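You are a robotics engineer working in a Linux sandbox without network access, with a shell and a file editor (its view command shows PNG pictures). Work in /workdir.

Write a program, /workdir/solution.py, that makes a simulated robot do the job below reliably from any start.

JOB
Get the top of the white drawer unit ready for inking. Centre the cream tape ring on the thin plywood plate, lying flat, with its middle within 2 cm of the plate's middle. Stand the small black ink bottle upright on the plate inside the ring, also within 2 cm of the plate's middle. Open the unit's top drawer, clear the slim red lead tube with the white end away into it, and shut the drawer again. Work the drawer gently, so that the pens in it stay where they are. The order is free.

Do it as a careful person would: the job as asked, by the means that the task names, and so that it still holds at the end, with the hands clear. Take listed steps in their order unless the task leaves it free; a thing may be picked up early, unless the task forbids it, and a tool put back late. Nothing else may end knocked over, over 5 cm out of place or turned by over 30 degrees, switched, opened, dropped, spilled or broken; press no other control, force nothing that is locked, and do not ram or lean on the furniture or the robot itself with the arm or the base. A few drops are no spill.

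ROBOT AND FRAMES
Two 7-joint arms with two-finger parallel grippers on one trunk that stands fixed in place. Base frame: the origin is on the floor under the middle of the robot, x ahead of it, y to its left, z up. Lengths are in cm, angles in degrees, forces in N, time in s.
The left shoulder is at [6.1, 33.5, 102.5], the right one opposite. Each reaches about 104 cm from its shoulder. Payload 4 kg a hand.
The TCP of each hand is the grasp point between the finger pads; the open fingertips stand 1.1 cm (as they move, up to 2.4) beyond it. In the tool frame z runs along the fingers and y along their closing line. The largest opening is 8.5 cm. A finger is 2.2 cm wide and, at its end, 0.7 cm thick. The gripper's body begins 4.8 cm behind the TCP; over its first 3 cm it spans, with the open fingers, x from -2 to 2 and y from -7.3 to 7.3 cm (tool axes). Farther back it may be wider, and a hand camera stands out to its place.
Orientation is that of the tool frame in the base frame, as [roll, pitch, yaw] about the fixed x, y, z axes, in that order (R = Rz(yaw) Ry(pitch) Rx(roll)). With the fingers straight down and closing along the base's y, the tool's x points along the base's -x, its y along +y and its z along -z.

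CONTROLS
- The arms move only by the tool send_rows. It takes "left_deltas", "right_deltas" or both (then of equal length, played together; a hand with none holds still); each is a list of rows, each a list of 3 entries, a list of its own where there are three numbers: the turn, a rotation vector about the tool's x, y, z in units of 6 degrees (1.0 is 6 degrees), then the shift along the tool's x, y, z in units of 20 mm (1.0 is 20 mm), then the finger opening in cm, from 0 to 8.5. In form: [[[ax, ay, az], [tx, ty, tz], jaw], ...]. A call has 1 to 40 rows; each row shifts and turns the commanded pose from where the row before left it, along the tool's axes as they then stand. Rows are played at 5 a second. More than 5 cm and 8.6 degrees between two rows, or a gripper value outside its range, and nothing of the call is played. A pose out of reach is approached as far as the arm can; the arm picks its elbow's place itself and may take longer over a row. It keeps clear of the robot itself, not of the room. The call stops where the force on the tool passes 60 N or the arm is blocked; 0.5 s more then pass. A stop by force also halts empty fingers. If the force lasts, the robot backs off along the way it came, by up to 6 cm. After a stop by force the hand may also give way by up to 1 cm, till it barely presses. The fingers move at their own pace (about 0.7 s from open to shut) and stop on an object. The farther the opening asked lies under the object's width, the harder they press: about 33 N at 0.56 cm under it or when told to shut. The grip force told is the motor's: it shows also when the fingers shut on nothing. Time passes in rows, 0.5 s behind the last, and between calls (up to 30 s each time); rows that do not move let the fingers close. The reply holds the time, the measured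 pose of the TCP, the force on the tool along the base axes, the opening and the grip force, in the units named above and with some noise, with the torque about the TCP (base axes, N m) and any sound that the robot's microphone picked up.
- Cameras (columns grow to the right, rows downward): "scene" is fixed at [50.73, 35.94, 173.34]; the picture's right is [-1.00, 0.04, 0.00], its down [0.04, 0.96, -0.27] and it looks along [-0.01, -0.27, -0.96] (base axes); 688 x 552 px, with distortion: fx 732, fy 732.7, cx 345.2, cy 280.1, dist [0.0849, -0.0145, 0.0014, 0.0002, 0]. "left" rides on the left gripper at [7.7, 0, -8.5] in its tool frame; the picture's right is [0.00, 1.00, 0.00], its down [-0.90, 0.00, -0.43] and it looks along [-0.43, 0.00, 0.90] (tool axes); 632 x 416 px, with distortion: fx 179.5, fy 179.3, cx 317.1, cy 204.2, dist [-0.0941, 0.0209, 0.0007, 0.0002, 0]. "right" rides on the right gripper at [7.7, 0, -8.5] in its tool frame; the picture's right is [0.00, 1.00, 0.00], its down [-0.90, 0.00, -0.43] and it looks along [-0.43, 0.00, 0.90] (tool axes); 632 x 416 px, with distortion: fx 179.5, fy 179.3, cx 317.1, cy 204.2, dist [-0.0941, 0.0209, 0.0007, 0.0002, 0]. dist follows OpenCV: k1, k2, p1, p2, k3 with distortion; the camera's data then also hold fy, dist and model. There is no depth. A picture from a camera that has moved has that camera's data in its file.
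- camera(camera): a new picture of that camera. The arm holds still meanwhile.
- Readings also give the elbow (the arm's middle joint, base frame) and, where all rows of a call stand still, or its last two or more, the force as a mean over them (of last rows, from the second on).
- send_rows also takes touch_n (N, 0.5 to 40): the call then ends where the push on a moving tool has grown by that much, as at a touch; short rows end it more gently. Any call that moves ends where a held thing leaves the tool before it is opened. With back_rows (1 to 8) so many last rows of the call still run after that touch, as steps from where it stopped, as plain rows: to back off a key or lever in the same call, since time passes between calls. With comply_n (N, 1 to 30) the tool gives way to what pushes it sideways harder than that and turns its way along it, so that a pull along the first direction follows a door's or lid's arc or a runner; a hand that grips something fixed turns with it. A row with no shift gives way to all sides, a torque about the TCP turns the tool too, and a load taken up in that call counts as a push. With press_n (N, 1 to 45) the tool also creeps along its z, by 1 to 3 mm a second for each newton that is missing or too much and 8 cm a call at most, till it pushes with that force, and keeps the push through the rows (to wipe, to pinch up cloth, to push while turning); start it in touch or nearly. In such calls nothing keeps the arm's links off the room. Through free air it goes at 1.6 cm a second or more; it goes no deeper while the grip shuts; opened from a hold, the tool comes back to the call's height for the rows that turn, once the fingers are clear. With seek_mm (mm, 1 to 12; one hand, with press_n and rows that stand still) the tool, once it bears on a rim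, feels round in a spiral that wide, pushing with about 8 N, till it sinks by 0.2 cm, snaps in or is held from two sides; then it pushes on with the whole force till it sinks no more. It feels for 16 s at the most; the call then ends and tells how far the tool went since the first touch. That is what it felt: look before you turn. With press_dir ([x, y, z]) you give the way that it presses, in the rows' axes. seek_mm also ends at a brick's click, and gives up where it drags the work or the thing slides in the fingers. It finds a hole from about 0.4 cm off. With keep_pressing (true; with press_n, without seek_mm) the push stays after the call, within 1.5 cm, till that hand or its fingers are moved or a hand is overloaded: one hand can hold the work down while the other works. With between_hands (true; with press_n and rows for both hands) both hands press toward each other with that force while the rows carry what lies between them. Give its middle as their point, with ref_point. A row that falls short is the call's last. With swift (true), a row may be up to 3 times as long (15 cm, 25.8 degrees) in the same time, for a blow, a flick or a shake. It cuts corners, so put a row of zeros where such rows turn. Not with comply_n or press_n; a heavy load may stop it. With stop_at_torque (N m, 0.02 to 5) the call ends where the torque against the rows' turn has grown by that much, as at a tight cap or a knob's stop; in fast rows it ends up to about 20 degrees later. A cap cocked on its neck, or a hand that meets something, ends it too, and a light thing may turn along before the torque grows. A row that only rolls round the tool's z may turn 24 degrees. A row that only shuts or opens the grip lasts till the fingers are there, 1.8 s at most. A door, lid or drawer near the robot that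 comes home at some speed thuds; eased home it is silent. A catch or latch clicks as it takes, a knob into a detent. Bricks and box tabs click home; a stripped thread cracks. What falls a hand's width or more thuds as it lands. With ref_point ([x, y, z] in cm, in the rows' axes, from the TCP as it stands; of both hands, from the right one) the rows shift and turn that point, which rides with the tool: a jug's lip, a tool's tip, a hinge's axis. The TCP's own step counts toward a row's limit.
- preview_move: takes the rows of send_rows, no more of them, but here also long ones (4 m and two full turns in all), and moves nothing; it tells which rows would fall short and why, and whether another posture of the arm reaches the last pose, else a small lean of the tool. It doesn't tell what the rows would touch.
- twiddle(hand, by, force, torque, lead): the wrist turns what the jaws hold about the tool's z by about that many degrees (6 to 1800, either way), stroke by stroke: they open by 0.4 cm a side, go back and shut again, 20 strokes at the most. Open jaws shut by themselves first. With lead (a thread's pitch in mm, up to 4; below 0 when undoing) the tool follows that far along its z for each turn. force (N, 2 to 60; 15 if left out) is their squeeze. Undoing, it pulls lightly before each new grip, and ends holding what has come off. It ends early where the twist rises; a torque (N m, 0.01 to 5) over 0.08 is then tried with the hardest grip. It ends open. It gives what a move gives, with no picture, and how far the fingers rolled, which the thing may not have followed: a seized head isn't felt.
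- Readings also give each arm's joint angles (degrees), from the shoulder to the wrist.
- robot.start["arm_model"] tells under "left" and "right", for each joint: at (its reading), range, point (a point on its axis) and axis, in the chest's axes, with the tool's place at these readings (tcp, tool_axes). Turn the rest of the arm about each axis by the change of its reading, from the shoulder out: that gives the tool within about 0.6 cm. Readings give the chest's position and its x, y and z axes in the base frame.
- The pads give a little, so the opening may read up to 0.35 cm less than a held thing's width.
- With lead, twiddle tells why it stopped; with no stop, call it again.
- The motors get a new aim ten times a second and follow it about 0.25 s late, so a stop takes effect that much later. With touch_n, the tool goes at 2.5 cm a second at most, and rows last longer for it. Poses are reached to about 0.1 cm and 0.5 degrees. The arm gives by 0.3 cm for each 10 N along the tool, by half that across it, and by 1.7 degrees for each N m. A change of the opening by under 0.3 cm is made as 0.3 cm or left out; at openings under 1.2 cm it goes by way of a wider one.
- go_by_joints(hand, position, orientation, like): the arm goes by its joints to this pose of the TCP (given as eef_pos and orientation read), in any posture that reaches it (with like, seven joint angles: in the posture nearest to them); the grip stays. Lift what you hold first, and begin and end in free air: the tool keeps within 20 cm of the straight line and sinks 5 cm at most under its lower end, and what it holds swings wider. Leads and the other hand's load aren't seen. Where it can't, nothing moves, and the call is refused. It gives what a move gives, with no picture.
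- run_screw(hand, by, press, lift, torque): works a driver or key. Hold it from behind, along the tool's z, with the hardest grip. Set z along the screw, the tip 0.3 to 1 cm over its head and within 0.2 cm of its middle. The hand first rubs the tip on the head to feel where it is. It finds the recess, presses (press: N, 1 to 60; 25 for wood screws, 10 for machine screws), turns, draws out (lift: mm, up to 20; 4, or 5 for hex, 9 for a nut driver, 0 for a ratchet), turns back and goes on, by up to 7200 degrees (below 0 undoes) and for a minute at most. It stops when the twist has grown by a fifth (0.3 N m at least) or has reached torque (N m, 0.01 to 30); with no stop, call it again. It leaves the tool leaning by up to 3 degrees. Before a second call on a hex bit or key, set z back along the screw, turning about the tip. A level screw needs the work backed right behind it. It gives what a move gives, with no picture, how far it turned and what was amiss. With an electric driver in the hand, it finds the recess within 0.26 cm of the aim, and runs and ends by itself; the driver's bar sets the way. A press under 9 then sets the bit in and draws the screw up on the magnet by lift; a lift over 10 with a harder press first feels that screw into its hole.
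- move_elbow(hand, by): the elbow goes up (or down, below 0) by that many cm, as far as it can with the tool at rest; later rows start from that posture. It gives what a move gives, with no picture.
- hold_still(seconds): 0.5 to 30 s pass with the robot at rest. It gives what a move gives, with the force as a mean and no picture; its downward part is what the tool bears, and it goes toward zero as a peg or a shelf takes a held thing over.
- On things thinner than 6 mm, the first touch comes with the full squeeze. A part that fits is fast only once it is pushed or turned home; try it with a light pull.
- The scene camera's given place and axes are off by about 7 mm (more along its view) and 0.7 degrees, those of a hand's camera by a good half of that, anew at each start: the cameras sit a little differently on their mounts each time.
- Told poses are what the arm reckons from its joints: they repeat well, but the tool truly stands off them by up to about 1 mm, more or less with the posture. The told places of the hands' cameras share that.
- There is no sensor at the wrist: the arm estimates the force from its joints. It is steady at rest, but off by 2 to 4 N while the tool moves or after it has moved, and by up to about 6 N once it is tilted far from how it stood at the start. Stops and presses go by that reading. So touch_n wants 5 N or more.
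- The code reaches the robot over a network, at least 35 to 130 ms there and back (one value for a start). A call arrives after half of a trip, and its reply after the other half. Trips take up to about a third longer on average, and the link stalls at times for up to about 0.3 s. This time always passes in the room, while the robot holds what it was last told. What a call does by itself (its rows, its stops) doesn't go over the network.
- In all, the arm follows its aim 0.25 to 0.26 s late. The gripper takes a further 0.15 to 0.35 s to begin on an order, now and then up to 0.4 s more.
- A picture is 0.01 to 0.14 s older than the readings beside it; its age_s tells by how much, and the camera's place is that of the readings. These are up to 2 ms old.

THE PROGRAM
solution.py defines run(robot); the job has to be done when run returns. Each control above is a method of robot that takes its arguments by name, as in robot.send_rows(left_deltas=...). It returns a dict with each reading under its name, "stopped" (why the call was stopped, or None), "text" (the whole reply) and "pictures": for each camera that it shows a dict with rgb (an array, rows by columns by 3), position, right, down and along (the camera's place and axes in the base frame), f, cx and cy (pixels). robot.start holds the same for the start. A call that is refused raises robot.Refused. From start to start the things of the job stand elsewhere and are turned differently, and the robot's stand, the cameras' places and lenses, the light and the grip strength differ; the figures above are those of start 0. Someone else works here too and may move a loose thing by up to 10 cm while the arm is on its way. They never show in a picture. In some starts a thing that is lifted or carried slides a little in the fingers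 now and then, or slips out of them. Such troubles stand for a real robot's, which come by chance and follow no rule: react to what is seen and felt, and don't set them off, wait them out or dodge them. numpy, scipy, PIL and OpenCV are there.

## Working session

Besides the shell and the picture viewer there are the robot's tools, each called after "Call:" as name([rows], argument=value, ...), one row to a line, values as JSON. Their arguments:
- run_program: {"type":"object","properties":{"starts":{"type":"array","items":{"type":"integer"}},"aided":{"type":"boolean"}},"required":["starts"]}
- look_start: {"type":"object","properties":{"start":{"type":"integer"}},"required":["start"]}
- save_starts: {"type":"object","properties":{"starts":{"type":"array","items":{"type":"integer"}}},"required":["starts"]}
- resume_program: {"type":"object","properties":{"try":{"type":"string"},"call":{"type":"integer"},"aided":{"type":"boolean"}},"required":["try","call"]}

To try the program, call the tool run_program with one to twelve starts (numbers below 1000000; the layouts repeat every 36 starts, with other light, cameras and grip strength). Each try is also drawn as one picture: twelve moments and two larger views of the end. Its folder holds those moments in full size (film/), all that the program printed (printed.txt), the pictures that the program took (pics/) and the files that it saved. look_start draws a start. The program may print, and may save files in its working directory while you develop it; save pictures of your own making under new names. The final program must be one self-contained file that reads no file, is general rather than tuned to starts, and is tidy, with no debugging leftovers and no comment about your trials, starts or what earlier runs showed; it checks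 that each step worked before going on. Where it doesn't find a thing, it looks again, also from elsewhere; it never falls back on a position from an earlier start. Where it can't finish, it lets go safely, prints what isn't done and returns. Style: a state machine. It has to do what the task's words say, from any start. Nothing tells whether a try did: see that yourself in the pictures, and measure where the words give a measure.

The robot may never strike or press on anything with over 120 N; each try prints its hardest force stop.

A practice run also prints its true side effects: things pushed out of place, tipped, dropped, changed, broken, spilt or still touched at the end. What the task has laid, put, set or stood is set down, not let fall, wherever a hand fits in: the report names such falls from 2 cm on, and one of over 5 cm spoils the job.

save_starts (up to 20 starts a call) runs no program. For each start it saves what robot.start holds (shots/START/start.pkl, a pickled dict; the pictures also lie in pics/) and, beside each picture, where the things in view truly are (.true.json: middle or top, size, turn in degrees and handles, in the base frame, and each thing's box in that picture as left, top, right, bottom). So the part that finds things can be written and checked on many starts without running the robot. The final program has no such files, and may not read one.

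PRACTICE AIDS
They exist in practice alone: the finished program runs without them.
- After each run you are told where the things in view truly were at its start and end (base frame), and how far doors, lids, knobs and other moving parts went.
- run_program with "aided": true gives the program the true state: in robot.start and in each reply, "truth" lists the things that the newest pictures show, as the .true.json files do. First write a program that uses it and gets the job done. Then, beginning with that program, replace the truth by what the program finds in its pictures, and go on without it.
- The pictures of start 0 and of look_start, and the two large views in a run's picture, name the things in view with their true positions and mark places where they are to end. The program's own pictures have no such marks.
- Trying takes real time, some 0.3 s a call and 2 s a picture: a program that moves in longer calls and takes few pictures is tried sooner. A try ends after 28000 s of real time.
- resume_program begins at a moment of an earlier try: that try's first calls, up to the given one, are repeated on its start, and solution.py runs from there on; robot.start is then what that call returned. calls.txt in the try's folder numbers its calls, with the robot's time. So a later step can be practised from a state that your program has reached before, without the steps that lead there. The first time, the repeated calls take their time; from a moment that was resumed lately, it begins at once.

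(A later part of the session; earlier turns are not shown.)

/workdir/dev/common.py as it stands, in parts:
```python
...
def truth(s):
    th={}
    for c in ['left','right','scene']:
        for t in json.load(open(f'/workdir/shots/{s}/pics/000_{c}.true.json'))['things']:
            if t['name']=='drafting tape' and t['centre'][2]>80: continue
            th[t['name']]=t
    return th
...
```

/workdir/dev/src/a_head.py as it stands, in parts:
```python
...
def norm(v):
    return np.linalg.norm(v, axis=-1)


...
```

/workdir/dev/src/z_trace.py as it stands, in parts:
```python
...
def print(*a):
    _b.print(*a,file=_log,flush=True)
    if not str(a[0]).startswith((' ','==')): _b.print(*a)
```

Call:
run_program(starts=[1,2,4,10,13,14,16,17,22,27,29,31], aided=true)

```text
start 1: the program ran to its end; ended at 196 s after 96 calls; force stops 0; side effects: none; picture: runs/008_start1/film.png
truly, at the start (base frame, cm): drafting tape middle [30.8, 77.0, 71.3], turned 0.0 degrees; plywood blank middle [28.0, 77.0, 70.2], turned 90.0 degrees; ink bottle middle [45.0, 62.0, 73.3], turned 0.0 degrees; white unit top drawer middle [33.0, 70.3, 61.0], slid to 0.6 (shut 0.0, open 38.0); lead tube middle [32.7, 57.6, 70.4], turned -18.0 degrees; ink bottle cap middle [45.0, 62.0, 76.2], turned 0.0 degrees; brochure middle [-10.4, 76.8, 71.2], turned 0.0 degrees
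truly, at the end (base frame, cm): drafting tape middle [28.0, 77.0, 71.3], turned 2.0 degrees; plywood blank middle [28.0, 77.0, 70.2], turned 90.0 degrees; ink bottle middle [27.9, 76.9, 73.7], turned 28.0 degrees; white unit top drawer middle [33.0, 70.9, 61.0], slid to 0.0 (shut 0.0, open 38.0); ink bottle cap middle [27.9, 76.9, 76.6], turned 28.0 degrees; folded drafting arm protractor head middle [68.5, 53.2, 76.6], turned to -0.0 degrees (shut -45.0, open 45.0); folded drafting arm middle [68.0, 72.9, 75.3], turned -13.0 degrees; white unit second drawer middle [33.0, 68.1, 49.9], slid to 3.0 (shut 0.0, open 38.0)
truly, parts that move: white unit top drawer slides from 0 (shut) to 380 (open) mm: 6 at the start, -0 to 219.4 on the way, 0 at the end; folded drafting arm protractor head turns from -45 (shut) to 45 (open) degrees: -0 at the start, -0 to -0 on the way, -0 at the end; white unit second drawer slides from 0 (shut) to 380 (open) mm: 30 at the start, 30 to 30 on the way, 30 at the end; spring clip jaw turns from 0 (shut) to 24 (open) degrees: -0 at the start, -0 to -0 on the way, -0 at the end; white unit third drawer slides from 0 (shut) to 380 (open) mm: 0 at the start, 0 to 0 on the way, 0 at the end
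STAND_BOTTLE: the left hand was stopped: stopped in row 4 (left hand): the held thing left the tool; the commanded pose is now the measured one
The job is done.

start 2: the program ran to its end; ended at 219 s after 108 calls; force stops 0; side effects: none; picture: runs/008_start2/film.png
truly, at the start (base frame, cm): drafting tape middle [79.7, 29.2, 71.3], turned -45.0 degrees; plywood blank middle [77.8, 31.1, 70.2], turned 45.0 degrees; ink bottle middle [79.2, 8.5, 73.3], turned -45.0 degrees; white unit top drawer middle [76.6, 22.9, 61.0], slid to 0.6 (shut 0.0, open 38.0); lead tube middle [64.8, 25.6, 70.4], turned 169.0 degrees; ink bottle cap middle [79.2, 8.5, 76.2], turned -45.0 degrees; brochure middle [50.4, 58.1, 71.2], turned -45.0 degrees; folded drafting arm protractor head middle [89.6, -14.3, 76.6], turned to -0.0 degrees (shut -45.0, open 45.0)
truly, at the end (base frame, cm): drafting tape middle [80.0, 29.1, 71.3], turned -42.0 degrees; plywood blank middle [77.8, 31.1, 70.2], turned 45.0 degrees; ink bottle middle [79.2, 8.5, 73.3], turned -45.0 degrees; white unit top drawer middle [77.0, 23.3, 61.0], slid to 0.0 (shut 0.0, open 38.0); ink bottle cap middle [79.2, 8.5, 76.2], turned -45.0 degrees; folded drafting arm protractor head middle [89.6, -14.3, 76.6], turned to -0.0 degrees (shut -45.0, open 45.0); spring clip jaw middle [67.2, 6.8, 48.4], turned to -0.0 degrees (shut 0.0, open 24.0); folded drafting arm middle [103.2, 0.0, 75.3], turned -58.0 degrees; white unit second drawer middle [75.0, 21.3, 49.9], slid to 3.0 (shut 0.0, open 38.0); drawing stencil middle [74.2, 27.2, 47.3], turned -45.0 degrees
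truly, parts that move: white unit top drawer slides from 0 (shut) to 380 (open) mm: 6 at the start, -0 to 219 on the way, 0 at the end; folded drafting arm protractor head turns from -45 (shut) to 45 (open) degrees: -0 at the start, -0 to -0 on the way, -0 at the end; spring clip jaw turns from 0 (shut) to 24 (open) degrees: -0 at the start, -0 to -0 on the way, -0 at the end; spring clip jaw turns from 0 (shut) to 24 (open) degrees: -0 at the start, -0 to -0 on the way, -0 at the end; spring clip jaw turns from 0 (shut) to 24 (open) degrees: -0 at the start, -0 to -0 on the way, -0 at the end; white unit second drawer slides from 0 (shut) to 380 (open) mm: 30 at the start, 30 to 30 on the way, 30 at the end; white unit third drawer slides from 0 (shut) to 380 (open) mm: 0 at the start, 0 to 0 on the way, 0 at the end; spring clip jaw turns from 0 (shut) to 24 (open) degrees: -0 at the start, -0 to -0 on the way, -0 at the end
CENTRE_RING: the fingers missed the ring
CENTRE_RING: the fingers missed the ring
CENTRE_RING: the fingers missed the ring
CENTRE_RING: the fingers missed the ring
CENTRE_RING: the fingers missed the ring
Not done: the tape ring is not centred on the plate; the ink bottle does not stand in the ring.

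start 4: the program ran to its end; ended at 177 s after 85 calls; force stops 0; side effects: none; picture: runs/008_start4/film.png
truly, at the start (base frame, cm): drafting tape middle [72.7, 29.2, 71.3], turned -45.0 degrees; plywood blank middle [70.7, 31.1, 70.2], turned 45.0 degrees; ink bottle middle [72.1, 8.5, 73.3], turned -45.0 degrees; white unit top drawer middle [69.5, 22.9, 61.0], slid to 0.6 (shut 0.0, open 38.0); lead tube middle [54.2, 23.5, 70.4], turned 10.0 degrees; ink bottle cap middle [72.1, 8.5, 76.2], turned -45.0 degrees; brochure middle [43.4, 58.1, 71.2], turned -45.0 degrees; folded drafting arm protractor head middle [82.5, -14.3, 76.6], turned to -0.0 degrees (shut -45.0, open 45.0); white unit second drawer middle [67.9, 21.3, 49.9], slid to 3.0 (shut 0.0, open 38.0)
truly, at the end (base frame, cm): drafting tape middle [70.7, 31.0, 71.3], turned -43.0 degrees; plywood blank middle [70.7, 31.1, 70.2], turned 45.0 degrees; ink bottle middle [70.7, 31.0, 73.7], turned -28.0 degrees; white unit top drawer middle [69.9, 23.3, 61.0], slid to 0.0 (shut 0.0, open 38.0); ink bottle cap middle [70.7, 31.0, 76.6], turned -28.0 degrees; folded drafting arm protractor head middle [82.5, -14.3, 76.6], turned to -0.0 degrees (shut -45.0, open 45.0); spring clip jaw middle [60.1, 6.8, 48.4], turned to -0.0 degrees (shut 0.0, open 24.0); spring clip jaw middle [49.2, 17.7, 48.4], turned to -0.0 degrees (shut 0.0, open 24.0); folded drafting arm middle [96.1, 0.0, 75.3], turned -58.0 degrees; white unit second drawer middle [67.9, 21.3, 49.9], slid to 3.0 (shut 0.0, open 38.0)
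truly, parts that move: white unit top drawer slides from 0 (shut) to 380 (open) mm: 6 at the start, -0 to 219.3 on the way, 0 at the end; folded drafting arm protractor head turns from -45 (shut) to 45 (open) degrees: -0 at the start, -0 to -0 on the way, -0 at the end; white unit second drawer slides from 0 (shut) to 380 (open) mm: 30 at the start, 30 to 30 on the way, 30 at the end; spring clip jaw turns from 0 (shut) to 24 (open) degrees: -0 at the start, -0 to -0 on the way, -0 at the end; white unit third drawer slides from 0 (shut) to 380 (open) mm: 0 at the start, 0 to 0 on the way, 0 at the end; spring clip jaw turns from 0 (shut) to 24 (open) degrees: -0 at the start, -0 to -0 on the way, -0 at the end; spring clip jaw turns from 0 (shut) to 24 (open) degrees: -0 at the start, -0 to -0 on the way, -0 at the end; spring clip jaw turns from 0 (shut) to 24 (open) degrees: -0 at the start, -0 to -0 on the way, -0 at the end
The job is done.

start 10: the program ran to its end; ended at 216 s after 107 calls; force stops 0; side effects: none; picture: runs/008_start10/film.png
truly, at the start (base frame, cm): drafting tape middle [87.0, 14.2, 71.3], turned -90.0 degrees; plywood blank middle [87.0, 17.0, 70.2], turned 0.0 degrees; ink bottle middle [72.0, 0.0, 73.3], turned -90.0 degrees; white unit top drawer middle [80.3, 12.0, 61.0], slid to 0.6 (shut 0.0, open 38.0); lead tube middle [67.4, 15.2, 70.4], turned 159.0 degrees; folded drafting arm protractor head middle [63.2, -23.5, 76.6], turned to -0.0 degrees (shut -45.0, open 45.0); ink bottle cap middle [72.0, 0.0, 76.2], turned -90.0 degrees; folded drafting arm middle [82.9, -23.0, 75.3], turned -103.0 degrees; casement catalogue middle [63.1, -50.4, 85.8], turned -91.0 degrees; stair catalogue middle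 [62.6, -51.2, 86.0], turned -91.0 degrees; brochure middle [86.7, 55.4, 71.2], turned -90.0 degrees; ironwork catalogue middle [63.1, -53.6, 85.5], turned -91.0 degrees
truly, at the end (base frame, cm): drafting tape middle [87.2, 14.1, 71.3], turned -86.0 degrees; plywood blank middle [87.0, 17.0, 70.2], turned 0.0 degrees; ink bottle middle [72.0, 0.0, 73.3], turned -90.0 degrees; white unit top drawer middle [80.9, 12.0, 61.0], slid to -0.0 (shut 0.0, open 38.0); ink bottle cap middle [72.0, 0.0, 76.2], turned -90.0 degrees; folded drafting arm protractor head middle [63.2, -23.5, 76.6], turned to -0.0 degrees (shut -45.0, open 45.0); spring clip jaw middle [62.3, 7.2, 48.4], turned to -0.0 degrees (shut 0.0, open 24.0); spring clip jaw middle [62.3, 22.6, 48.4], turned to -0.0 degrees (shut 0.0, open 24.0); folded drafting arm middle [82.9, -23.0, 75.3], turned -103.0 degrees; drawing stencil middle [71.7, 16.8, 47.3], turned -90.0 degrees; white unit second drawer middle [78.1, 12.0, 49.9], slid to 3.0 (shut 0.0, open 38.0)
truly, parts that move: white unit top drawer slides from 0 (shut) to 380 (open) mm: 6 at the start, -0 to 218.6 on the way, -0 at the end; folded drafting arm protractor head turns from -45 (shut) to 45 (open) degrees: -0 at the start, -0 to -0 on the way, -0 at the end; spring clip jaw turns from 0 (shut) to 24 (open) degrees: -0 at the start, -0 to -0 on the way, -0 at the end; spring clip jaw turns from 0 (shut) to 24 (open) degrees: -0 at the start, -0 to -0 on the way, -0 at the end; white unit second drawer slides from 0 (shut) to 380 (open) mm: 30 at the start, 30 to 30 on the way, 30 at the end; spring clip jaw turns from 0 (shut) to 24 (open) degrees: -0 at the start, -0 to -0 on the way, -0 at the end; white unit third drawer slides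 from 0 (shut) to 380 (open) mm: 0 at the start, 0 to 0 on the way, 0 at the end; spring clip jaw turns from 0 (shut) to 24 (open) degrees: -0 at the start, -0 to -0 on the way, -0 at the end
CENTRE_RING: the fingers missed the ring
CENTRE_RING: the fingers missed the ring
CENTRE_RING: the fingers missed the ring
CENTRE_RING: the fingers missed the ring
CENTRE_RING: the fingers missed the ring
Not done: the tape ring is not centred on the plate; the ink bottle does not stand in the ring.

start 13: the program ran to its end; ended at 180 s after 93 calls; force stops 0; side effects: none; picture: runs/008_start13/film.png
truly, at the start (base frame, cm): drafting tape middle [76.2, 32.7, 71.3], turned -45.0 degrees; plywood blank middle [74.2, 34.7, 70.2], turned 45.0 degrees; ink bottle middle [75.7, 12.1, 73.3], turned -45.0 degrees; white unit top drawer middle [73.0, 26.4, 61.0], slid to 0.6 (shut 0.0, open 38.0); lead tube middle [62.6, 22.8, 70.4], turned 172.0 degrees; ink bottle cap middle [75.7, 12.1, 76.2], turned -45.0 degrees; brochure middle [46.9, 61.6, 71.2], turned -45.0 degrees; folded drafting arm protractor head middle [86.1, -10.8, 76.6], turned to -0.0 degrees (shut -45.0, open 45.0)
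truly, at the end (base frame, cm): drafting tape middle [74.4, 34.7, 71.3], turned -43.0 degrees; plywood blank middle [74.2, 34.7, 70.2], turned 45.0 degrees; ink bottle middle [74.5, 34.7, 73.7], turned -27.0 degrees; white unit top drawer middle [73.5, 26.8, 61.0], slid to -0.0 (shut 0.0, open 38.0); ink bottle cap middle [74.5, 34.7, 76.6], turned -27.0 degrees; folded drafting arm protractor head middle [86.1, -10.8, 76.6], turned to -0.0 degrees (shut -45.0, open 45.0); spring clip jaw middle [58.5, 15.7, 48.4], turned to -0.0 degrees (shut 0.0, open 24.0); spring clip jaw middle [63.7, 10.3, 48.4], turned to -0.0 degrees (shut 0.0, open 24.0); spring clip jaw middle [52.8, 21.2, 48.4], turned to -0.0 degrees (shut 0.0, open 24.0); folded drafting arm middle [99.6, 3.5, 75.3], turned -58.0 degrees; drawing stencil middle [63.6, 23.7, 47.3], turned -45.0 degrees; white unit second drawer middle [71.5, 24.8, 49.9], slid to 3.0 (shut 0.0, open 38.0)
truly, parts that move: white unit top drawer slides from 0 (shut) to 380 (open) mm: 6 at the start, -0 to 219.8 on the way, -0 at the end; folded drafting arm protractor head turns from -45 (shut) to 45 (open) degrees: -0 at the start, -0 to -0 on the way, -0 at the end; spring clip jaw turns from 0 (shut) to 24 (open) degrees: -0 at the start, -0 to -0 on the way, -0 at the end; spring clip jaw turns from 0 (shut) to 24 (open) degrees: -0 at the start, -0 to -0 on the way, -0 at the end; spring clip jaw turns from 0 (shut) to 24 (open) degrees: -0 at the start, -0 to -0 on the way, -0 at the end; white unit second drawer slides from 0 (shut) to 380 (open) mm: 30 at the start, 30 to 30 on the way, 30 at the end; white unit third drawer slides from 0 (shut) to 380 (open) mm: 0 at the start, 0 to 0 on the way, 0 at the end
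The job is done.

start 14: the program ran to its end; ended at 169 s after 85 calls; force stops 0; side effects: none; picture: runs/008_start14/film.png
truly, at the start (base frame, cm): drafting tape middle [72.7, 29.2, 71.3], turned -45.0 degrees; plywood blank middle [70.7, 31.1, 70.2], turned 45.0 degrees; ink bottle middle [72.1, 8.5, 73.3], turned -45.0 degrees; white unit top drawer middle [69.5, 22.9, 61.0], slid to 0.6 (shut 0.0, open 38.0); lead tube middle [68.4, 14.8, 70.4], turned -112.0 degrees; ink bottle cap middle [72.1, 8.5, 76.2], turned -45.0 degrees; folded drafting arm protractor head middle [82.5, -14.3, 76.6], turned to -0.0 degrees (shut -45.0, open 45.0); brochure middle [43.4, 58.1, 71.2], turned -45.0 degrees; folded drafting arm middle [96.1, 0.0, 75.3], turned -58.0 degrees; white unit second drawer middle [67.9, 21.3, 49.9], slid to 3.0 (shut 0.0, open 38.0)
truly, at the end (base frame, cm): drafting tape middle [70.7, 31.1, 71.3], turned -43.0 degrees; plywood blank middle [70.7, 31.1, 70.2], turned 45.0 degrees; ink bottle middle [70.8, 31.1, 73.7], turned -26.0 degrees; white unit top drawer middle [69.9, 23.3, 61.0], slid to -0.0 (shut 0.0, open 38.0); ink bottle cap middle [70.8, 31.1, 76.6], turned -26.0 degrees; folded drafting arm protractor head middle [82.5, -14.3, 76.6], turned to -0.0 degrees (shut -45.0, open 45.0); spring clip jaw middle [60.1, 6.8, 48.4], turned to -0.0 degrees (shut 0.0, open 24.0); folded drafting arm middle [96.1, 0.0, 75.3], turned -58.0 degrees; white unit second drawer middle [67.9, 21.3, 49.9], slid to 3.0 (shut 0.0, open 38.0)
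truly, parts that move: white unit top drawer slides from 0 (shut) to 380 (open) mm: 6 at the start, -0 to 219.6 on the way, -0 at the end; folded drafting arm protractor head turns from -45 (shut) to 45 (open) degrees: -0 at the start, -0 to -0 on the way, -0 at the end; white unit second drawer slides from 0 (shut) to 380 (open) mm: 30 at the start, 30 to 30 on the way, 30 at the end; spring clip jaw turns from 0 (shut) to 24 (open) degrees: -0 at the start, -0 to -0 on the way, -0 at the end; spring clip jaw turns from 0 (shut) to 24 (open) degrees: -0 at the start, -0 to -0 on the way, -0 at the end; white unit third drawer slides from 0 (shut) to 380 (open) mm: 0 at the start, 0 to 0 on the way, 0 at the end; spring clip jaw turns from 0 (shut) to 24 (open) degrees: -0 at the start, -0 to -0 on the way, -0 at the end
The job is done.

start 16: the program ran to its end; ended at 179 s after 97 calls; force stops 0; side effects: none; picture: runs/008_start16/film.png
truly, at the start (base frame, cm): drafting tape middle [76.2, 32.7, 71.3], turned -45.0 degrees; plywood blank middle [74.2, 34.7, 70.2], turned 45.0 degrees; ink bottle middle [75.7, 12.1, 73.3], turned -45.0 degrees; white unit top drawer middle [73.0, 26.4, 61.0], slid to 0.6 (shut 0.0, open 38.0); lead tube middle [61.3, 19.0, 70.4], turned -9.0 degrees; ink bottle cap middle [75.7, 12.1, 76.2], turned -45.0 degrees; folded drafting arm protractor head middle [86.1, -10.8, 76.6], turned to -0.0 degrees (shut -45.0, open 45.0); brochure middle [46.9, 61.6, 71.2], turned -45.0 degrees
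truly, at the end (base frame, cm): drafting tape middle [74.3, 34.8, 71.3], turned -43.0 degrees; plywood blank middle [74.2, 34.7, 70.2], turned 45.0 degrees; ink bottle middle [74.3, 34.8, 73.7], turned -33.0 degrees; white unit top drawer middle [73.5, 26.8, 61.0], slid to 0.0 (shut 0.0, open 38.0); lead tube middle [71.8, 15.7, 59.2], turned 46.0 degrees; ink bottle cap middle [74.3, 34.8, 76.6], turned -33.0 degrees; folded drafting arm protractor head middle [86.1, -10.8, 76.6], turned to -0.0 degrees (shut -45.0, open 45.0); spring clip jaw middle [63.7, 10.3, 48.4], turned to -0.0 degrees (shut 0.0, open 24.0); folded drafting arm middle [99.6, 3.5, 75.3], turned -58.0 degrees; white unit second drawer middle [71.5, 24.8, 49.9], slid to 3.0 (shut 0.0, open 38.0); brochure middle [46.9, 61.6, 71.2], turned -45.0 degrees
truly, parts that move: white unit top drawer slides from 0 (shut) to 380 (open) mm: 6 at the start, -0 to 220.2 on the way, 0 at the end; folded drafting arm protractor head turns from -45 (shut) to 45 (open) degrees: -0 at the start, -0 to -0 on the way, -0 at the end; spring clip jaw turns from 0 (shut) to 24 (open) degrees: -0 at the start, -0 to -0 on the way, -0 at the end; white unit second drawer slides from 0 (shut) to 380 (open) mm: 30 at the start, 30 to 30 on the way, 30 at the end; white unit third drawer slides from 0 (shut) to 380 (open) mm: 0 at the start, 0 to 0 on the way, 0 at the end
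STOW_TUBE: the right hand was stopped: stopped in row 4 (right hand): the held thing left the tool; the commanded pose is now the measured one
CENTRE_RING: the fingers missed the ring
The job is done.

start 17: the program ran to its end; ended at 219 s after 101 calls; force stops 0; side effects: none; picture: runs/008_start17/film.png
truly, at the start (base frame, cm): drafting tape middle [87.0, 4.2, 71.3], turned -90.0 degrees; plywood blank middle [87.0, 7.0, 70.2], turned 0.0 degrees; ink bottle middle [72.0, -10.0, 73.3], turned -90.0 degrees; white unit top drawer middle [80.3, 2.0, 61.0], slid to 0.6 (shut 0.0, open 38.0); lead tube middle [68.4, 12.3, 70.4], turned 33.0 degrees; folded drafting arm protractor head middle [63.2, -33.5, 76.6], turned to -0.0 degrees (shut -45.0, open 45.0); ink bottle cap middle [72.0, -10.0, 76.2], turned -90.0 degrees; folded drafting arm middle [82.9, -33.0, 75.3], turned -103.0 degrees; casement catalogue middle [63.1, -60.4, 85.8], turned -91.0 degrees; stair catalogue middle [62.6, -61.2, 86.0], turned -91.0 degrees; rural architecture book middle [62.4, -66.0, 86.0], turned -91.0 degrees; magazine file middle [61.8, -64.7, 86.2], turned -91.0 degrees; sketch book middle [61.8, -68.8, 88.3], turned -91.0 degrees
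truly, at the end (base frame, cm): drafting tape middle [87.5, 3.8, 71.3], turned -88.0 degrees; plywood blank middle [87.0, 7.0, 70.2], turned 0.0 degrees; ink bottle middle [72.0, -10.0, 73.3], turned -90.0 degrees; white unit top drawer middle [80.9, 2.0, 61.0], slid to 0.0 (shut 0.0, open 38.0); lead tube middle [71.6, -4.6, 59.2], turned 0.0 degrees; ink bottle cap middle [72.0, -10.0, 76.2], turned -90.0 degrees; folded drafting arm protractor head middle [63.2, -33.5, 76.6], turned to -0.0 degrees (shut -45.0, open 45.0); spring clip jaw middle [62.4, 4.7, 48.4], turned to -0.0 degrees (shut 0.0, open 24.0); spring clip jaw middle [62.3, -2.8, 48.4], turned to -0.0 degrees (shut 0.0, open 24.0); spring clip jaw middle [62.3, 12.6, 48.4], turned to -0.0 degrees (shut 0.0, open 24.0); folded drafting arm middle [82.9, -33.0, 75.3], turned -103.0 degrees; white unit second drawer middle [78.1, 2.0, 49.9], slid to 3.0 (shut 0.0, open 38.0)
truly, parts that move: white unit top drawer slides from 0 (shut) to 380 (open) mm: 6 at the start, 0 to 220.4 on the way, 0 at the end; folded drafting arm protractor head turns from -45 (shut) to 45 (open) degrees: -0 at the start, -0 to -0 on the way, -0 at the end; spring clip jaw turns from 0 (shut) to 24 (open) degrees: -0 at the start, -0 to -0 on the way, -0 at the end; spring clip jaw turns from 0 (shut) to 24 (open) degrees: -0 at the start, -0 to -0 on the way, -0 at the end; spring clip jaw turns from 0 (shut) to 24 (open) degrees: -0 at the start, -0 to -0 on the way, -0 at the end; white unit second drawer slides from 0 (shut) to 380 (open) mm: 30 at the start, 30 to 30 on the way, 30 at the end; white unit third drawer slides from 0 (shut) to 380 (open) mm: 0 at the start, 0 to 0 on the way, 0 at the end; spring clip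 jaw turns from 0 (shut) to 24 (open) degrees: -0 at the start, -0 to -0 on the way, -0 at the end
CENTRE_RING: the fingers missed the ring
CENTRE_RING: the fingers missed the ring
CENTRE_RING: the fingers missed the ring
CENTRE_RING: the fingers missed the ring
CENTRE_RING: the fingers missed the ring
Not done: the tape ring is not centred on the plate; the ink bottle does not stand in the ring.

start 22: the program ran to its end; ended at 161 s after 84 calls; force stops 0; side effects: none; picture: runs/008_start22/film.png
truly, at the start (base frame, cm): drafting tape middle [72.7, 36.3, 71.3], turned -45.0 degrees; plywood blank middle [70.7, 38.2, 70.2], turned 45.0 degrees; ink bottle middle [72.1, 15.6, 73.3], turned -45.0 degrees; white unit top drawer middle [69.5, 29.9, 61.0], slid to 0.6 (shut 0.0, open 38.0); lead tube middle [54.7, 34.1, 70.4], turned -138.0 degrees; lettering machine write button middle [9.9, 96.5, 81.2], slid to -0.0 (shut 0.0, open 0.3); lettering machine p key middle [7.8, 93.3, 81.2], slid to -0.0 (shut 0.0, open 0.3); lettering machine o key middle [5.8, 95.3, 81.2], slid to -0.0 (shut 0.0, open 0.3); lettering machine l key middle [4.5, 92.6, 81.2], slid to -0.0 (shut 0.0, open 0.3); lettering machine clear key middle [3.3, 89.9, 81.2], slid to -0.0 (shut 0.0, open 0.3); lettering machine i key middle [3.9, 97.2, 81.2], slid to -0.0 (shut 0.0, open 0.3); lettering machine k key middle [2.5, 94.6, 81.2], slid to -0.0 (shut 0.0, open 0.3); lettering machine u key middle [1.9, 99.2, 81.2], slid to -0.0 (shut 0.0, open 0.3); lettering machine j key middle [0.5, 96.6, 81.2], slid to -0.0 (shut 0.0, open 0.3); lettering machine m key middle [-0.8, 94.0, 81.2], slid to -0.0 (shut 0.0, open 0.3); lettering machine y key middle [-0.1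, 101.2, 81.2], slid to -0.0 (shut 0.0, open 0.3)
truly, at the end (base frame, cm): drafting tape middle [70.6, 38.5, 71.3], turned -43.0 degrees; plywood blank middle [70.7, 38.2, 70.2], turned 45.0 degrees; ink bottle middle [70.4, 38.7, 73.7], turned -33.0 degrees; white unit top drawer middle [69.9, 30.4, 61.0], slid to 0.0 (shut 0.0, open 38.0); lead tube middle [69.2, 20.4, 59.2], turned -135.0 degrees; lettering machine write button middle [9.9, 96.5, 81.2], slid to -0.0 (shut 0.0, open 0.3); lettering machine p key middle [7.8, 93.3, 81.2], slid to -0.0 (shut 0.0, open 0.3); lettering machine o key middle [5.8, 95.3, 81.2], slid to -0.0 (shut 0.0, open 0.3); lettering machine l key middle [4.5, 92.6, 81.2], slid to -0.0 (shut 0.0, open 0.3); lettering machine clear key middle [3.3, 89.9, 81.2], slid to -0.0 (shut 0.0, open 0.3); lettering machine i key middle [3.9, 97.2, 81.2], slid to -0.0 (shut 0.0, open 0.3); lettering machine k key middle [2.5, 94.6, 81.2], slid to -0.0 (shut 0.0, open 0.3); lettering machine u key middle [1.9, 99.2, 81.2], slid to -0.0 (shut 0.0, open 0.3); lettering machine j key middle [0.5, 96.6, 81.2], slid to -0.0 (shut 0.0, open 0.3); lettering machine m key middle [-0.8, 94.0, 81.2], slid to -0.0 (shut 0.0, open 0.3); lettering machine y key middle [-0.1, 101.2, 81.2], slid to -0.0 (shut 0.0, open 0.3)
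truly, parts that move: white unit top drawer slides from 0 (shut) to 380 (open) mm: 6 at the start, 0 to 221.4 on the way, 0 at the end; lettering machine write button slides from 0 (shut) to 3 (open) mm: -0 at the start, -0 to -0 on the way, -0 at the end; lettering machine p key slides from 0 (shut) to 3 (open) mm: -0 at the start, -0 to -0 on the way, -0 at the end; lettering machine o key slides from 0 (shut) to 3 (open) mm: -0 at the start, -0 to -0 on the way, -0 at the end; lettering machine l key slides from 0 (shut) to 3 (open) mm: -0 at the start, -0 to -0 on the way, -0 at the end; lettering machine clear key slides from 0 (shut) to 3 (open) mm: -0 at the start, -0 to -0 on the way, -0 at the end; lettering machine i key slides from 0 (shut) to 3 (open) mm: -0 at the start, -0 to -0 on the way, -0 at the end; lettering machine k key slides from 0 (shut) to 3 (open) mm: -0 at the start, -0 to -0 on the way, -0 at the end
The job is done.

start 27: the program ran to its end; ended at 213 s after 121 calls; force stops 0; side effects: none; picture: runs/008_start27/film.png
truly, at the start (base frame, cm): drafting tape middle [72.7, 29.2, 71.3], turned -45.0 degrees; plywood blank middle [70.7, 31.1, 70.2], turned 45.0 degrees; ink bottle middle [72.1, 8.5, 73.3], turned -45.0 degrees; white unit top drawer middle [69.5, 22.9, 61.0], slid to 0.6 (shut 0.0, open 38.0); lead tube middle [57.6, 21.7, 70.4], turned 45.0 degrees; ink bottle cap middle [72.1, 8.5, 76.2], turned -45.0 degrees; folded drafting arm protractor head middle [82.5, -14.3, 76.6], turned to -0.0 degrees (shut -45.0, open 45.0)
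truly, at the end (base frame, cm): drafting tape middle [70.7, 31.2, 71.3], turned -43.0 degrees; plywood blank middle [70.7, 31.1, 70.2], turned 45.0 degrees; ink bottle middle [70.7, 31.4, 73.7], turned -31.0 degrees; white unit top drawer middle [69.9, 23.3, 61.0], slid to -0.0 (shut 0.0, open 38.0); lead tube middle [68.0, 12.2, 59.2], turned 54.0 degrees; ink bottle cap middle [70.7, 31.4, 76.6], turned -31.0 degrees; folded drafting arm protractor head middle [82.5, -14.3, 76.6], turned to -0.0 degrees (shut -45.0, open 45.0); spring clip jaw middle [55.0, 12.1, 48.4], turned to -0.0 degrees (shut 0.0, open 24.0); spring clip jaw middle [60.1, 6.8, 48.4], turned to -0.0 degrees (shut 0.0, open 24.0); folded drafting arm middle [96.1, 0.0, 75.3], turned -58.0 degrees; white unit second drawer middle [67.9, 21.3, 49.9], slid to 3.0 (shut 0.0, open 38.0)
truly, parts that move: white unit top drawer slides from 0 (shut) to 380 (open) mm: 6 at the start, -0 to 219.2 on the way, -0 at the end; folded drafting arm protractor head turns from -45 (shut) to 45 (open) degrees: -0 at the start, -0 to -0 on the way, -0 at the end; spring clip jaw turns from 0 (shut) to 24 (open) degrees: -0 at the start, -0 to -0 on the way, -0 at the end; spring clip jaw turns from 0 (shut) to 24 (open) degrees: -0 at the start, -0 to -0 on the way, -0 at the end; spring clip jaw turns from 0 (shut) to 24 (open) degrees: -0 at the start, -0 to -0 on the way, -0 at the end; white unit second drawer slides from 0 (shut) to 380 (open) mm: 30 at the start, 30 to 30 on the way, 30 at the end; white unit third drawer slides from 0 (shut) to 380 (open) mm: 0 at the start, 0 to 0 on the way, 0 at the end; spring clip jaw turns from 0 (shut) to 24 (open) degrees: -0 at the start, -0 to -0 on the way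, -0 at the end
STOW_TUBE: the right hand was stopped: stopped in row 6 (right hand): the held thing left the tool; the commanded pose is now the measured one
STAND_BOTTLE: the right hand was stopped: stopped in row 4 (right hand): the held thing left the tool; the commanded pose is now the measured one
STAND_BOTTLE: the right hand was stopped: stopped in row 4 (right hand): the held thing left the tool; the commanded pose is now the measured one
The job is done.

start 29: the program ran to its end; ended at 164 s after 83 calls; force stops 0; side effects: none; picture: runs/008_start29/film.png
truly, at the start (base frame, cm): drafting tape middle [76.2, 32.7, 71.3], turned -45.0 degrees; plywood blank middle [74.2, 34.6, 70.2], turned 45.0 degrees; ink bottle middle [75.7, 12.0, 73.3], turned -45.0 degrees; white unit top drawer middle [73.1, 26.4, 61.0], slid to 0.6 (shut 0.0, open 38.0); lead tube middle [57.1, 25.9, 70.4], turned -123.0 degrees; ink bottle cap middle [75.7, 12.0, 76.2], turned -45.0 degrees
truly, at the end (base frame, cm): drafting tape middle [74.3, 34.7, 71.3], turned -43.0 degrees; plywood blank middle [74.3, 34.7, 70.2], turned 45.0 degrees; ink bottle middle [74.3, 34.6, 73.7], turned -34.0 degrees; white unit top drawer middle [73.5, 26.8, 61.0], slid to 0.0 (shut 0.0, open 38.0); lead tube middle [71.6, 15.6, 59.2], turned -135.0 degrees; ink bottle cap middle [74.3, 34.6, 76.6], turned -34.0 degrees; folded drafting arm protractor head middle [86.0, -10.8, 76.6], turned to -0.0 degrees (shut -45.0, open 45.0); spring clip jaw middle [58.5, 15.6, 48.4], turned to -0.0 degrees (shut 0.0, open 24.0); spring clip jaw middle [63.7, 10.3, 48.4], turned to -0.0 degrees (shut 0.0, open 24.0); spring clip jaw middle [52.8, 21.2, 48.4], turned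 to -0.0 degrees (shut 0.0, open 24.0); folded drafting arm middle [99.6, 3.5, 75.3], turned -58.0 degrees; white unit second drawer middle [71.5, 24.8, 49.9], slid to 3.0 (shut 0.0, open 38.0)
truly, parts that move: white unit top drawer slides from 0 (shut) to 380 (open) mm: 6 at the start, -0 to 219.8 on the way, 0 at the end; spring clip jaw turns from 0 (shut) to 24 (open) degrees: -0 at the start, -0 to -0 on the way, -0 at the end; folded drafting arm protractor head turns from -45 (shut) to 45 (open) degrees: -0 at the start, -0 to -0 on the way, -0 at the end; spring clip jaw turns from 0 (shut) to 24 (open) degrees: -0 at the start, -0 to -0 on the way, -0 at the end; spring clip jaw turns from 0 (shut) to 24 (open) degrees: -0 at the start, -0 to -0 on the way, -0 at the end; white unit second drawer slides from 0 (shut) to 380 (open) mm: 30 at the start, 30 to 30 on the way, 30 at the end; white unit third drawer slides from 0 (shut) to 380 (open) mm: 0 at the start, 0 to 0 on the way, 0 at the end
The job is done.

start 31: the program ran to its end; ended at 189 s after 93 calls; force stops 0; side effects: none; picture: runs/008_start31/film.png
truly, at the start (base frame, cm): drafting tape middle [69.1, 32.7, 71.3], turned -45.0 degrees; plywood blank middle [67.2, 34.6, 70.2], turned 45.0 degrees; ink bottle middle [68.6, 12.0, 73.3], turned -45.0 degrees; white unit top drawer middle [66.0, 26.4, 61.0], slid to 0.6 (shut 0.0, open 38.0); lead tube middle [46.6, 26.1, 70.4], turned 100.0 degrees; ink bottle cap middle [68.6, 12.0, 76.2], turned -45.0 degrees; brochure middle [39.8, 61.6, 71.2], turned -45.0 degrees; folded drafting arm protractor head middle [79.0, -10.8, 76.6], turned to -0.0 degrees (shut -45.0, open 45.0)
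truly, at the end (base frame, cm): drafting tape middle [67.4, 34.7, 71.3], turned -43.0 degrees; plywood blank middle [67.2, 34.6, 70.2], turned 45.0 degrees; ink bottle middle [67.4, 34.7, 73.7], turned -25.0 degrees; white unit top drawer middle [66.4, 26.8, 61.0], slid to 0.0 (shut 0.0, open 38.0); ink bottle cap middle [67.4, 34.7, 76.6], turned -25.0 degrees; folded drafting arm protractor head middle [79.0, -10.8, 76.6], turned to -0.0 degrees (shut -45.0, open 45.0); spring clip jaw middle [51.5, 15.6, 48.4], turned to -0.0 degrees (shut 0.0, open 24.0); spring clip jaw middle [56.6, 10.3, 48.4], turned to -0.0 degrees (shut 0.0, open 24.0); spring clip jaw middle [45.7, 21.2, 48.4], turned to -0.0 degrees (shut 0.0, open 24.0); folded drafting arm middle [92.6, 3.5, 75.3], turned -58.0 degrees; white unit second drawer middle [64.4, 24.8, 49.9], slid to 3.0 (shut 0.0, open 38.0)
truly, parts that move: white unit top drawer slides from 0 (shut) to 380 (open) mm: 6 at the start, 0 to 220.8 on the way, 0 at the end; folded drafting arm protractor head turns from -45 (shut) to 45 (open) degrees: -0 at the start, -0 to -0 on the way, -0 at the end; spring clip jaw turns from 0 (shut) to 24 (open) degrees: -0 at the start, -0 to -0 on the way, -0 at the end; spring clip jaw turns from 0 (shut) to 24 (open) degrees: -0 at the start, -0 to -0 on the way, -0 at the end; spring clip jaw turns from 0 (shut) to 24 (open) degrees: -0 at the start, -0 to -0 on the way, -0 at the end; white unit second drawer slides from 0 (shut) to 380 (open) mm: 30 at the start, 30 to 30 on the way, 30 at the end; white unit third drawer slides from 0 (shut) to 380 (open) mm: 0 at the start, 0 to 0 on the way, 0 at the end; spring clip jaw turns from 0 (shut) to 24 (open) degrees: -0 at the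 start, -0 to -0 on the way, -0 at the end
STOW_TUBE: the fingers missed the tube
The job is done.
```

```bash
cd /workdir/runs; for s in 2 10 16 17 13 22 29 31 27; do echo "-- $s"; awk '/== CENTRE_RING/{f=1} f&&/gap [67]\./{print; n++; if(n>=2) exit}' 008_start$s/log.txt | cut -c1-140; done; echo; grep -B6 -A7 "left the tool" 008_start1/log.txt | cut -c1-200 | head -24
```

```text
-- 2
    t134 l 2  [26.82, 2.38, 72.62] F [-0.2, 0.1, 1.3] gap 6.91 7.8  
    t154 l 2  [26.96, 2.3, 72.65] F [-0.3, 0.1, -0.4] gap 6.88 7.6  
-- 10
    t133 l 2  [26.74, 2.25, 72.64] F [1.4, 2.1, -0.9] gap 6.97 16.9  
    t153 l 2  [26.62, 2.25, 72.78] F [0.2, 1.7, 2.9] gap 6.97 14.1  
-- 16
    t126 r 2  [26.72, 2.09, 72.72] F [-1.8, -2.4, 2.5] gap 6.99 15.0  
    t142 r 2  [26.87, 2.4, 72.53] F [0.2, -1.6, 1.3] gap 7.12 22.7  
-- 17
    t132 r 2  [26.74, 1.97, 72.73] F [-1.2, -3.9, 5.7] gap 6.87 4.6  
    t151 r 2  [26.94, 1.93, 72.69] F [-0.6, -2.9, 2.3] gap 6.87 4.5  
-- 13
    t140 l 2  [26.86, 2.46, 72.6] F [-2.3, 1.8, 3.3] gap 7.22 15.0  
    t141 l 2  [26.94, 2.28, 73.75] F [-2.1, 1.7, -0.6] gap 7.25 12.4  
-- 22
    t123 r 2  [26.76, 2.28, 72.73] F [-1.1, -0.1, 0.5] gap 7.22 15.4  
    t124 r 2  [26.68, 2.15, 73.82] F [-0.4, 0.1, -1.7] gap 7.22 15.5  
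-- 29
    t127 r 2  [26.72, 2.28, 72.64] F [-0.3, -1.3, 3.6] gap 7.24 13.1  
    t128 r 2  [26.77, 2.3, 73.82] F [-1.1, -0.1, 0.1] gap 7.24 12.8  
-- 31
    t83 l 2  [27.15, 2.23, 72.41] F [-1.4, -3.2, 3.2] gap 7.15 19.1  
    t84 l 2  [27.15, 2.24, 73.49] F [-1.0, -1.4, -0.2] gap 7.15 18.8  
-- 27
    t135 r 2  [26.8, 2.28, 72.87] F [-0.2, -1.0, 3.0] gap 7.16 20.8  
    t136 r 2  [26.75, 2.28, 73.81] F [-2.2, -2.2, 0.4] gap 7.16 20.2  

    t133 hop left [17, -5, -16, -1, 15, -1, -12] err 0.1
  look 14 left 0.0 {'plate': ([27.1, 5.0], 0, 70.0), 'bottle': ([12.1, -12.0], -90, 70.0), 'tube': ([10.3, -6.6], -180, 58.8), 'ring': ([27.1, 5.0], -88, 70.4)}
    t135 l 2  [12.11, -11.96, 83.7] F [-0.6, -0.6, 0.1] gap 6.99 0.0  
    t136 l 3  [12.1, -12.03, 80.08] F [1.4, 0.2, -0.8] gap 6.99 0.0  
    t139 l 11 {'touch_n': 9} [12.07, -12.02, 74.75] F [0.5, 0.8, -0.4] gap 6.99 0.1  
    t141 l 2  [12.07, -12.03, 74.79] F [0.6, 0.7, -0.2] gap 3.15 17.4  
    t142 l 4  [12.12, -12.04, 78.01] F [1.2, 0.1, -1.1] gap 2.25 0.2 stopped in row 4 (left hand): the held thing left the tool; the commanded p 
STAND_BOTTLE: the left hand was stopped: stopped in row 4 (left hand): the held thing left the tool; the commanded pose is now the measured one
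== RECOVER
    t144 l 2  [12.11, -12.03, 78.01] F [0.9, -0.2, -1.2] gap 4.72 0.0  
    t146 l 10  [12.11, -12.06, 84.0] F [0.7, 0.8, -1.7] gap 4.72 0.1  
  look 15 left 0.0 {'plate': ([27.1, 5.0], 0, 70.0), 'tube': ([10.3, -6.6], -180, 58.8), 'ring': ([27.1, 5.0], -88, 70.4), 'bottle': ([12.0, -12.3], -89, 70.0)}
== SURVEY
  plan left [20, 45, 0] cost 2.0 q [42, 48, 52, 121, 11, 41, -116] cpu 0.0
    t151 hop left [34, 5, 17, 13, 13, -4, -65] err 0.5
```

```bash
cd /workdir/runs; for s in 16 27; do echo "-- $s"; grep -B3 -A6 "^    t.*left the tool" 008_start$s/log.txt | cut -c1-210; done; echo -- 31;  grep -B7 -A6 "missed" 008_start31/log.txt | cut -c1-210; grep -c "left the tool" 008*/log.txt
```

```text
-- 16
    t60 r 11  [6.61, -6.55, 74.54] F [-1.7, 0.1, -0.1] gap 1.61 33.6  
    t64 r 18  [-10.61, -6.53, 74.49] F [0.6, -1.1, 1.0] gap 1.61 33.8  
  look 7 right 22.01 {'ring': ([27.1, 2.2], -90, 70.4), 'plate': ([27.1, 5.0], 0, 70.0), 'bottle': ([12.2, -12.0], -90, 70.0), 'tube': ([-10.2, -6.5], 0, 71.7)}
    t65 r 6  [-10.48, -6.51, 67.63] F [-0.1, -2.1, 1.9] gap 0.68 0.0 stopped in row 4 (right hand): the held thing left the tool; the commanded  ['heard: thud']
STOW_TUBE: the right hand was stopped: stopped in row 4 (right hand): the held thing left the tool; the commanded pose is now the measured one
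== RECOVER
    t67 r 2  [-10.51, -6.51, 67.61] F [0.3, -2.2, 1.8] gap 3.17 0.1  
    t69 r 10  [-11.74, -6.51, 73.58] F [0.1, -1.9, -0.2] gap 3.17 0.1  
  look 8 right 22.01 {'ring': ([27.1, 2.2], -90, 70.4), 'plate': ([27.1, 5.0], 0, 70.0), 'bottle': ([12.2, -12.0], -90, 70.0), 'tube': ([-10.0, -6.7], 1, 58.8)}
== SURVEY
-- 27
    t79 r 15  [7.08, -6.48, 74.57] F [-0.9, -0.7, 0.7] gap 1.61 31.1  
    t83 r 18  [-10.53, -6.46, 74.48] F [-0.5, -1.9, 2.8] gap 1.61 31.4  
  look 7 right 21.92 {'ring': ([27.1, 2.3], -90, 70.4), 'plate': ([27.1, 5.0], 0, 70.0), 'bottle': ([12.1, -12.0], -90, 70.0), 'tube': ([-10.3, -6.4], 0, 71.6)}
    t85 r 6  [-10.51, -6.49, 64.48] F [-1.6, -0.1, 2.8] gap 0.65 0.0 stopped in row 6 (right hand): the held thing left the tool; the commanded  
STOW_TUBE: the right hand was stopped: stopped in row 6 (right hand): the held thing left the tool; the commanded pose is now the measured one
== RECOVER
    t86 r 2  [-10.51, -6.48, 64.49] F [-1.5, 0.0, 2.8] gap 3.13 0.0  
    t89 r 9  [-11.73, -6.43, 70.33] F [-1.8, -1.8, -1.8] gap 3.13 0.1  
  look 8 right 21.92 {'ring': ([27.1, 2.3], -90, 70.4), 'plate': ([27.1, 5.0], 0, 70.0), 'bottle': ([12.1, -12.0], -90, 70.0), 'tube': ([-10.2, -6.5], 9, 58.8)}
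== SURVEY
--
    t150 r 3  [7.53, -10.97, 78.75] F [-0.7, -2.1, 3.2] gap 7.04 0.1  
    t152 r 11 {'touch_n': 9} [11.02, -11.7, 74.92] F [-0.8, -1.7, 1.2] gap 7.04 0.0  
    t154 r 2  [11.04, -11.72, 75.0] F [-0.7, -1.6, -0.7] gap 3.13 36.2  
    t156 r 4  [11.1, -11.78, 78.21] F [-1.2, -1.8, 1.3] gap 2.2 4.6 stopped in row 4 (right hand): the held thing left the tool; the commanded  
STAND_BOTTLE: the right hand was stopped: stopped in row 4 (right hand): the held thing left the tool; the commanded pose is now the measured one
== RECOVER
    t157 r 2  [11.09, -11.77, 78.21] F [-0.9, -1.5, 0.3] gap 4.77 0.1  
    t160 r 10  [7.24, -10.88, 82.71] F [1.2, -1.9, -0.9] gap 4.77 0.2  
  look 16 right -0.0 {'plate': ([27.1, 5.0], 0, 70.0), 'tube': ([11.8, -6.4], 9, 58.8), 'ring': ([27.1, 5.1], -88, 70.4), 'bottle': ([11.6, -12.4], -93, 70.0)}
== SURVEY
--
    t169 r 3  [7.04, -11.44, 78.76] F [-1.3, -1.6, 1.4] gap 7.04 0.1  
    t172 r 11 {'touch_n': 9} [10.66, -12.26, 74.85] F [-2.0, -0.9, 0.5] gap 7.04 0.1  
    t173 r 2  [10.64, -12.25, 74.87] F [-1.0, -1.6, 0.9] gap 3.13 29.9  
    t174 r 4  [10.65, -12.2, 78.16] F [-0.9, -1.8, -0.3] gap 2.2 0.0 stopped in row 4 (right hand): the held thing left the tool; the commanded  
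STAND_BOTTLE: the right hand was stopped: stopped in row 4 (right hand): the held thing left the tool; the commanded pose is now the measured one
== RECOVER
    t176 r 2  [10.65, -12.2, 78.16] F [-1.0, -1.7, -0.4] gap 4.71 0.2  
    t178 r 10  [6.68, -11.32, 82.63] F [0.0, -2.2, -0.1] gap 4.71 0.0  
  look 19 right -0.0 {'plate': ([27.1, 5.0], 0, 70.0), 'tube': ([11.8, -6.4], 9, 58.8), 'ring': ([27.1, 5.1], -88, 70.4), 'bottle': ([11.0, -12.4], -90, 70.0)}
== SURVEY
-- 31
  plan left [0, 12, 0, 0, [-10.3, -6.5], 0, False] cost 1.8 q [33, 37, 19, 105, -1, 45, -116] cpu 0.4
    t53 hop left [-44, -21, 18, 22, -40, -26, 29] err 1.4
  look 6 left 22.06 {'ring': ([27.1, 2.3], -90, 70.4), 'plate': ([27.1, 4.9], 0, 70.0), 'bottle': ([12.2, -12.0], -90, 70.0), 'tube': ([6.6, 13.5], 55, 70.0)}
    t54 l 2  [5.28, 11.7, 81.59] F [1.4, -3.4, 0.9] gap 4.51 0.1  
    t56 l 3  [5.71, 12.29, 77.94] F [-2.3, -2.7, 0.9] gap 4.51 0.2  
    t58 l 11 {'touch_n': 9} [6.38, 13.17, 72.81] F [-2.2, -1.6, 0.5] gap 4.51 0.0  
    t60 l 2  [6.37, 13.17, 72.82] F [-2.3, -1.6, 0.5] gap 0.67 0.1  
STOW_TUBE: the fingers missed the tube
== RECOVER
    t62 l 2  [6.37, 13.17, 72.82] F [-2.2, -1.5, 0.5] gap 3.17 0.0  
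    t64 l 10  [5.63, 12.1, 78.65] F [0.1, -2.1, 0.7] gap 3.17 0.1  
  look 7 left 22.06 {'ring': ([27.1, 2.3], -90, 70.4), 'plate': ([27.1, 4.9], 0, 70.0), 'bottle': ([12.2, -12.0], -90, 70.0), 'tube': ([8.5, 7.5], 54, 70.0)}
== SURVEY
  plan left [0, 45, 0] cost 0.6 q [74, 48, 33, 101, 31, 44, -118] cpu 0.0
008_start1/log.txt:2
008_start10/log.txt:0
008_start13/log.txt:0
008_start14/log.txt:0
008_start16/log.txt:2
008_start17/log.txt:0
008_start2/log.txt:0
008_start22/log.txt:0
008_start27/log.txt:6
008_start29/log.txt:0
008_start31/log.txt:0
008_start4/log.txt:0
```

```bash
cd /workdir/dev; cat > t.py <<'E'
import pickle,glob,numpy as np,common
print({tuple(common.truth(s)['drafting tape']['size']) for s in range(36)})
for d in sorted(glob.glob('../runs/00[78]_*')):
    prev=None; out=[]
    for f in sorted(glob.glob(d+'/look*.pkl')):
        L=pickle.load(open(f,'rb'))
        if prev:
            for k,v in L['things'].items():
                if k in prev and np.linalg.norm(v[0]-prev[k][0])>0.25: out.append(f"{f[-6:-4]}{L.get('state','')[:4]}:{k[0]}{np.linalg.norm(v[0]-prev[k][0]):.1f}")
        prev={**(prev or {}),**L['things']}
    print(d[-12:],' '.join(out))
L=pickle.load(open('../runs/008_start17/look_12.pkl','rb')); print([t for t in L['truth'] if t['name']=='drafting tape'])
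E
python3 t.py; grep -A12 -m1 CENTRE_RING ../runs/008_start17/log.txt | cut -c1-170;  grep -A12 -m1 CENTRE_RING ../runs/008_start2/log.txt | cut -c1-170; grep "gap [13]\.[0-9]* [1-9][0-9]" ../runs/008_start{2,17}/log.txt | head -20 | cut -c1-130 | awk 'NR%5==1'
```

```text
{(7.6, 7.6, 1.9)}
s/007_start0 07:t23.5 09:t21.9 11:r2.8 13:b22.9
s/007_start3 07:t26.5 09:t22.1 11:r2.8 13:b22.8
s/008_start1 07STOW:t20.5 10SHUT:t22.0 12CENT:r2.8 15RECO:b0.3 18STAN:b23.0
/008_start10 07STOW:t21.3 10SHUT:t21.9
/008_start13 07STOW:t23.6 10SHUT:t21.9 12CENT:r2.8 15STAN:b22.6
/008_start14 07STOW:t24.1 10SHUT:t21.9 12CENT:r2.8 15STAN:b22.6
/008_start16 07STOW:t19.5 08RECO:t0.3 11SHUT:t21.9 16CENT:r2.8 19STAN:b22.8
/008_start17 07STOW:t25.1 10SHUT:t22.1
s/008_start2 07STOW:t29.4 10SHUT:t21.9
/008_start22 07STOW:t29.3 10SHUT:t22.1 12CENT:r3.0 15STAN:b23.2
/008_start27 07STOW:t25.6 11SHUT:t22.0 13CENT:r2.8 16RECO:b0.7 19RECO:b0.6 22STAN:b23.8
/008_start29 07STOW:t25.8 10SHUT:t21.9 12CENT:r2.7 15STAN:b22.8
/008_start31 07RECO:t6.3 10CENT:r2.7 13STAN:b22.7 17STOW:t23.4 20SHUT:t22.1
s/008_start4 07STOW:t27.0 10SHUT:t21.9 12CENT:r2.8 15STAN:b22.5
[{'name': 'drafting tape', 'centre': [87.2, 4.1, 71.3], 'size': [7.6, 7.6, 1.9], 'yaw': -89.0, 'tilt': 0, 'foot_top_z': [70.4, 72.3]}]
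== CENTRE_RING
  plan right [0, 42, False] cost 2.1 q [1, 78, -62, 64, 101, 40, -55] cpu 0.1
    t118 hop right [-3, -2, -10, -12, -9, -15, -1] err 0.6
    t119 hop right [-1, -1, -1, -2, -1, -3, -1] err 1.6
    t120 hop right [-4, 2, -2, -5, 0, -1, -2] err 2.0
    t122 hop right [-12, 4, -5, -18, -3, -5, -7] err 2.8
    t125 r 2  [21.23, -0.54, 79.35] F [0.1, -3.4, 0.9] gap 8.53 0.1  
  look 11 right 0.0 {'ring': ([27.1, 2.2], -90, 70.4), 'plate': ([27.1, 5.0], 0, 70.0), 'bottle': ([12.1, -12.0], -90, 70.0), 'tube': ([11.7, -6.6], 0, 58.8)}
    t127 r 3  [23.48, 0.55, 76.73] F [-0.4, -3.0, 1.7] gap 8.53 0.0  
    t130 r 11 {'touch_n': 9} [26.69, 1.96, 72.64] F [-0.3, -3.1, 3.9] gap 8.53 0.0  
    t132 r 2  [26.74, 1.97, 72.73] F [-1.2, -3.9, 5.7] gap 6.87 4.6  
CENTRE_RING: the fingers missed the ring
== RECOVER
== CENTRE_RING
  plan left [30, 24, False] cost 2.7 q [35, 64, 55, 72, -48, 45, -8] cpu 0.3
    t121 hop left [-2, -10, 20, -4, -44, 4, -56] err 3.0
    t122 hop left [-3, -1, 6, 1, -12, -2, -12] err 1.3
    t127 hop left [-22, -5, 15, 6, -41, -11, -69] err 3.3
    t128 l 2  [23.38, 3.57, 80.88] F [0.3, 0.5, -0.5] gap 8.53 0.0  
  look 11 left 0.0 {'ring': ([27.1, 2.3], -90, 70.4), 'plate': ([27.1, 4.9], 0, 70.0), 'bottle': ([12.2, -12.0], -90, 70.0), 'tube': ([11.8, -6.6], 0, 58.8)}
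    t130 l 3  [24.74, 3.04, 77.53] F [-0.9, 0.2, -0.5] gap 8.53 0.1  
    t132 l 11 {'touch_n': 9} [26.84, 2.35, 72.57] F [-0.2, -0.2, 0.6] gap 8.53 0.1  
    t134 l 2  [26.82, 2.38, 72.62] F [-0.2, 0.1, 1.3] gap 6.91 7.8  
CENTRE_RING: the fingers missed the ring
== RECOVER
    t136 l 2  [26.81, 2.37, 72.62] F [0.0, 0.0, 0.7] gap 8.53 0.2  
../runs/008_start2/log.txt:    t66 l 2  [14.07, 10.22, 72.58] F [-1.1, 0.5, -0.1] gap 1.61 22.5  
../runs/008_start2/log.txt:    t82 l 13 {'touch_n': 6} [-10.05, -6.62, 61.36] F [-0.8, 0.1, 4.5] gap 1.61 21.3  
../runs/008_start17/log.txt:    t78 r 7  [-10.69, -6.46, 64.47] F [-0.9, -1.6, 1.0] gap 1.6 17.4  
```

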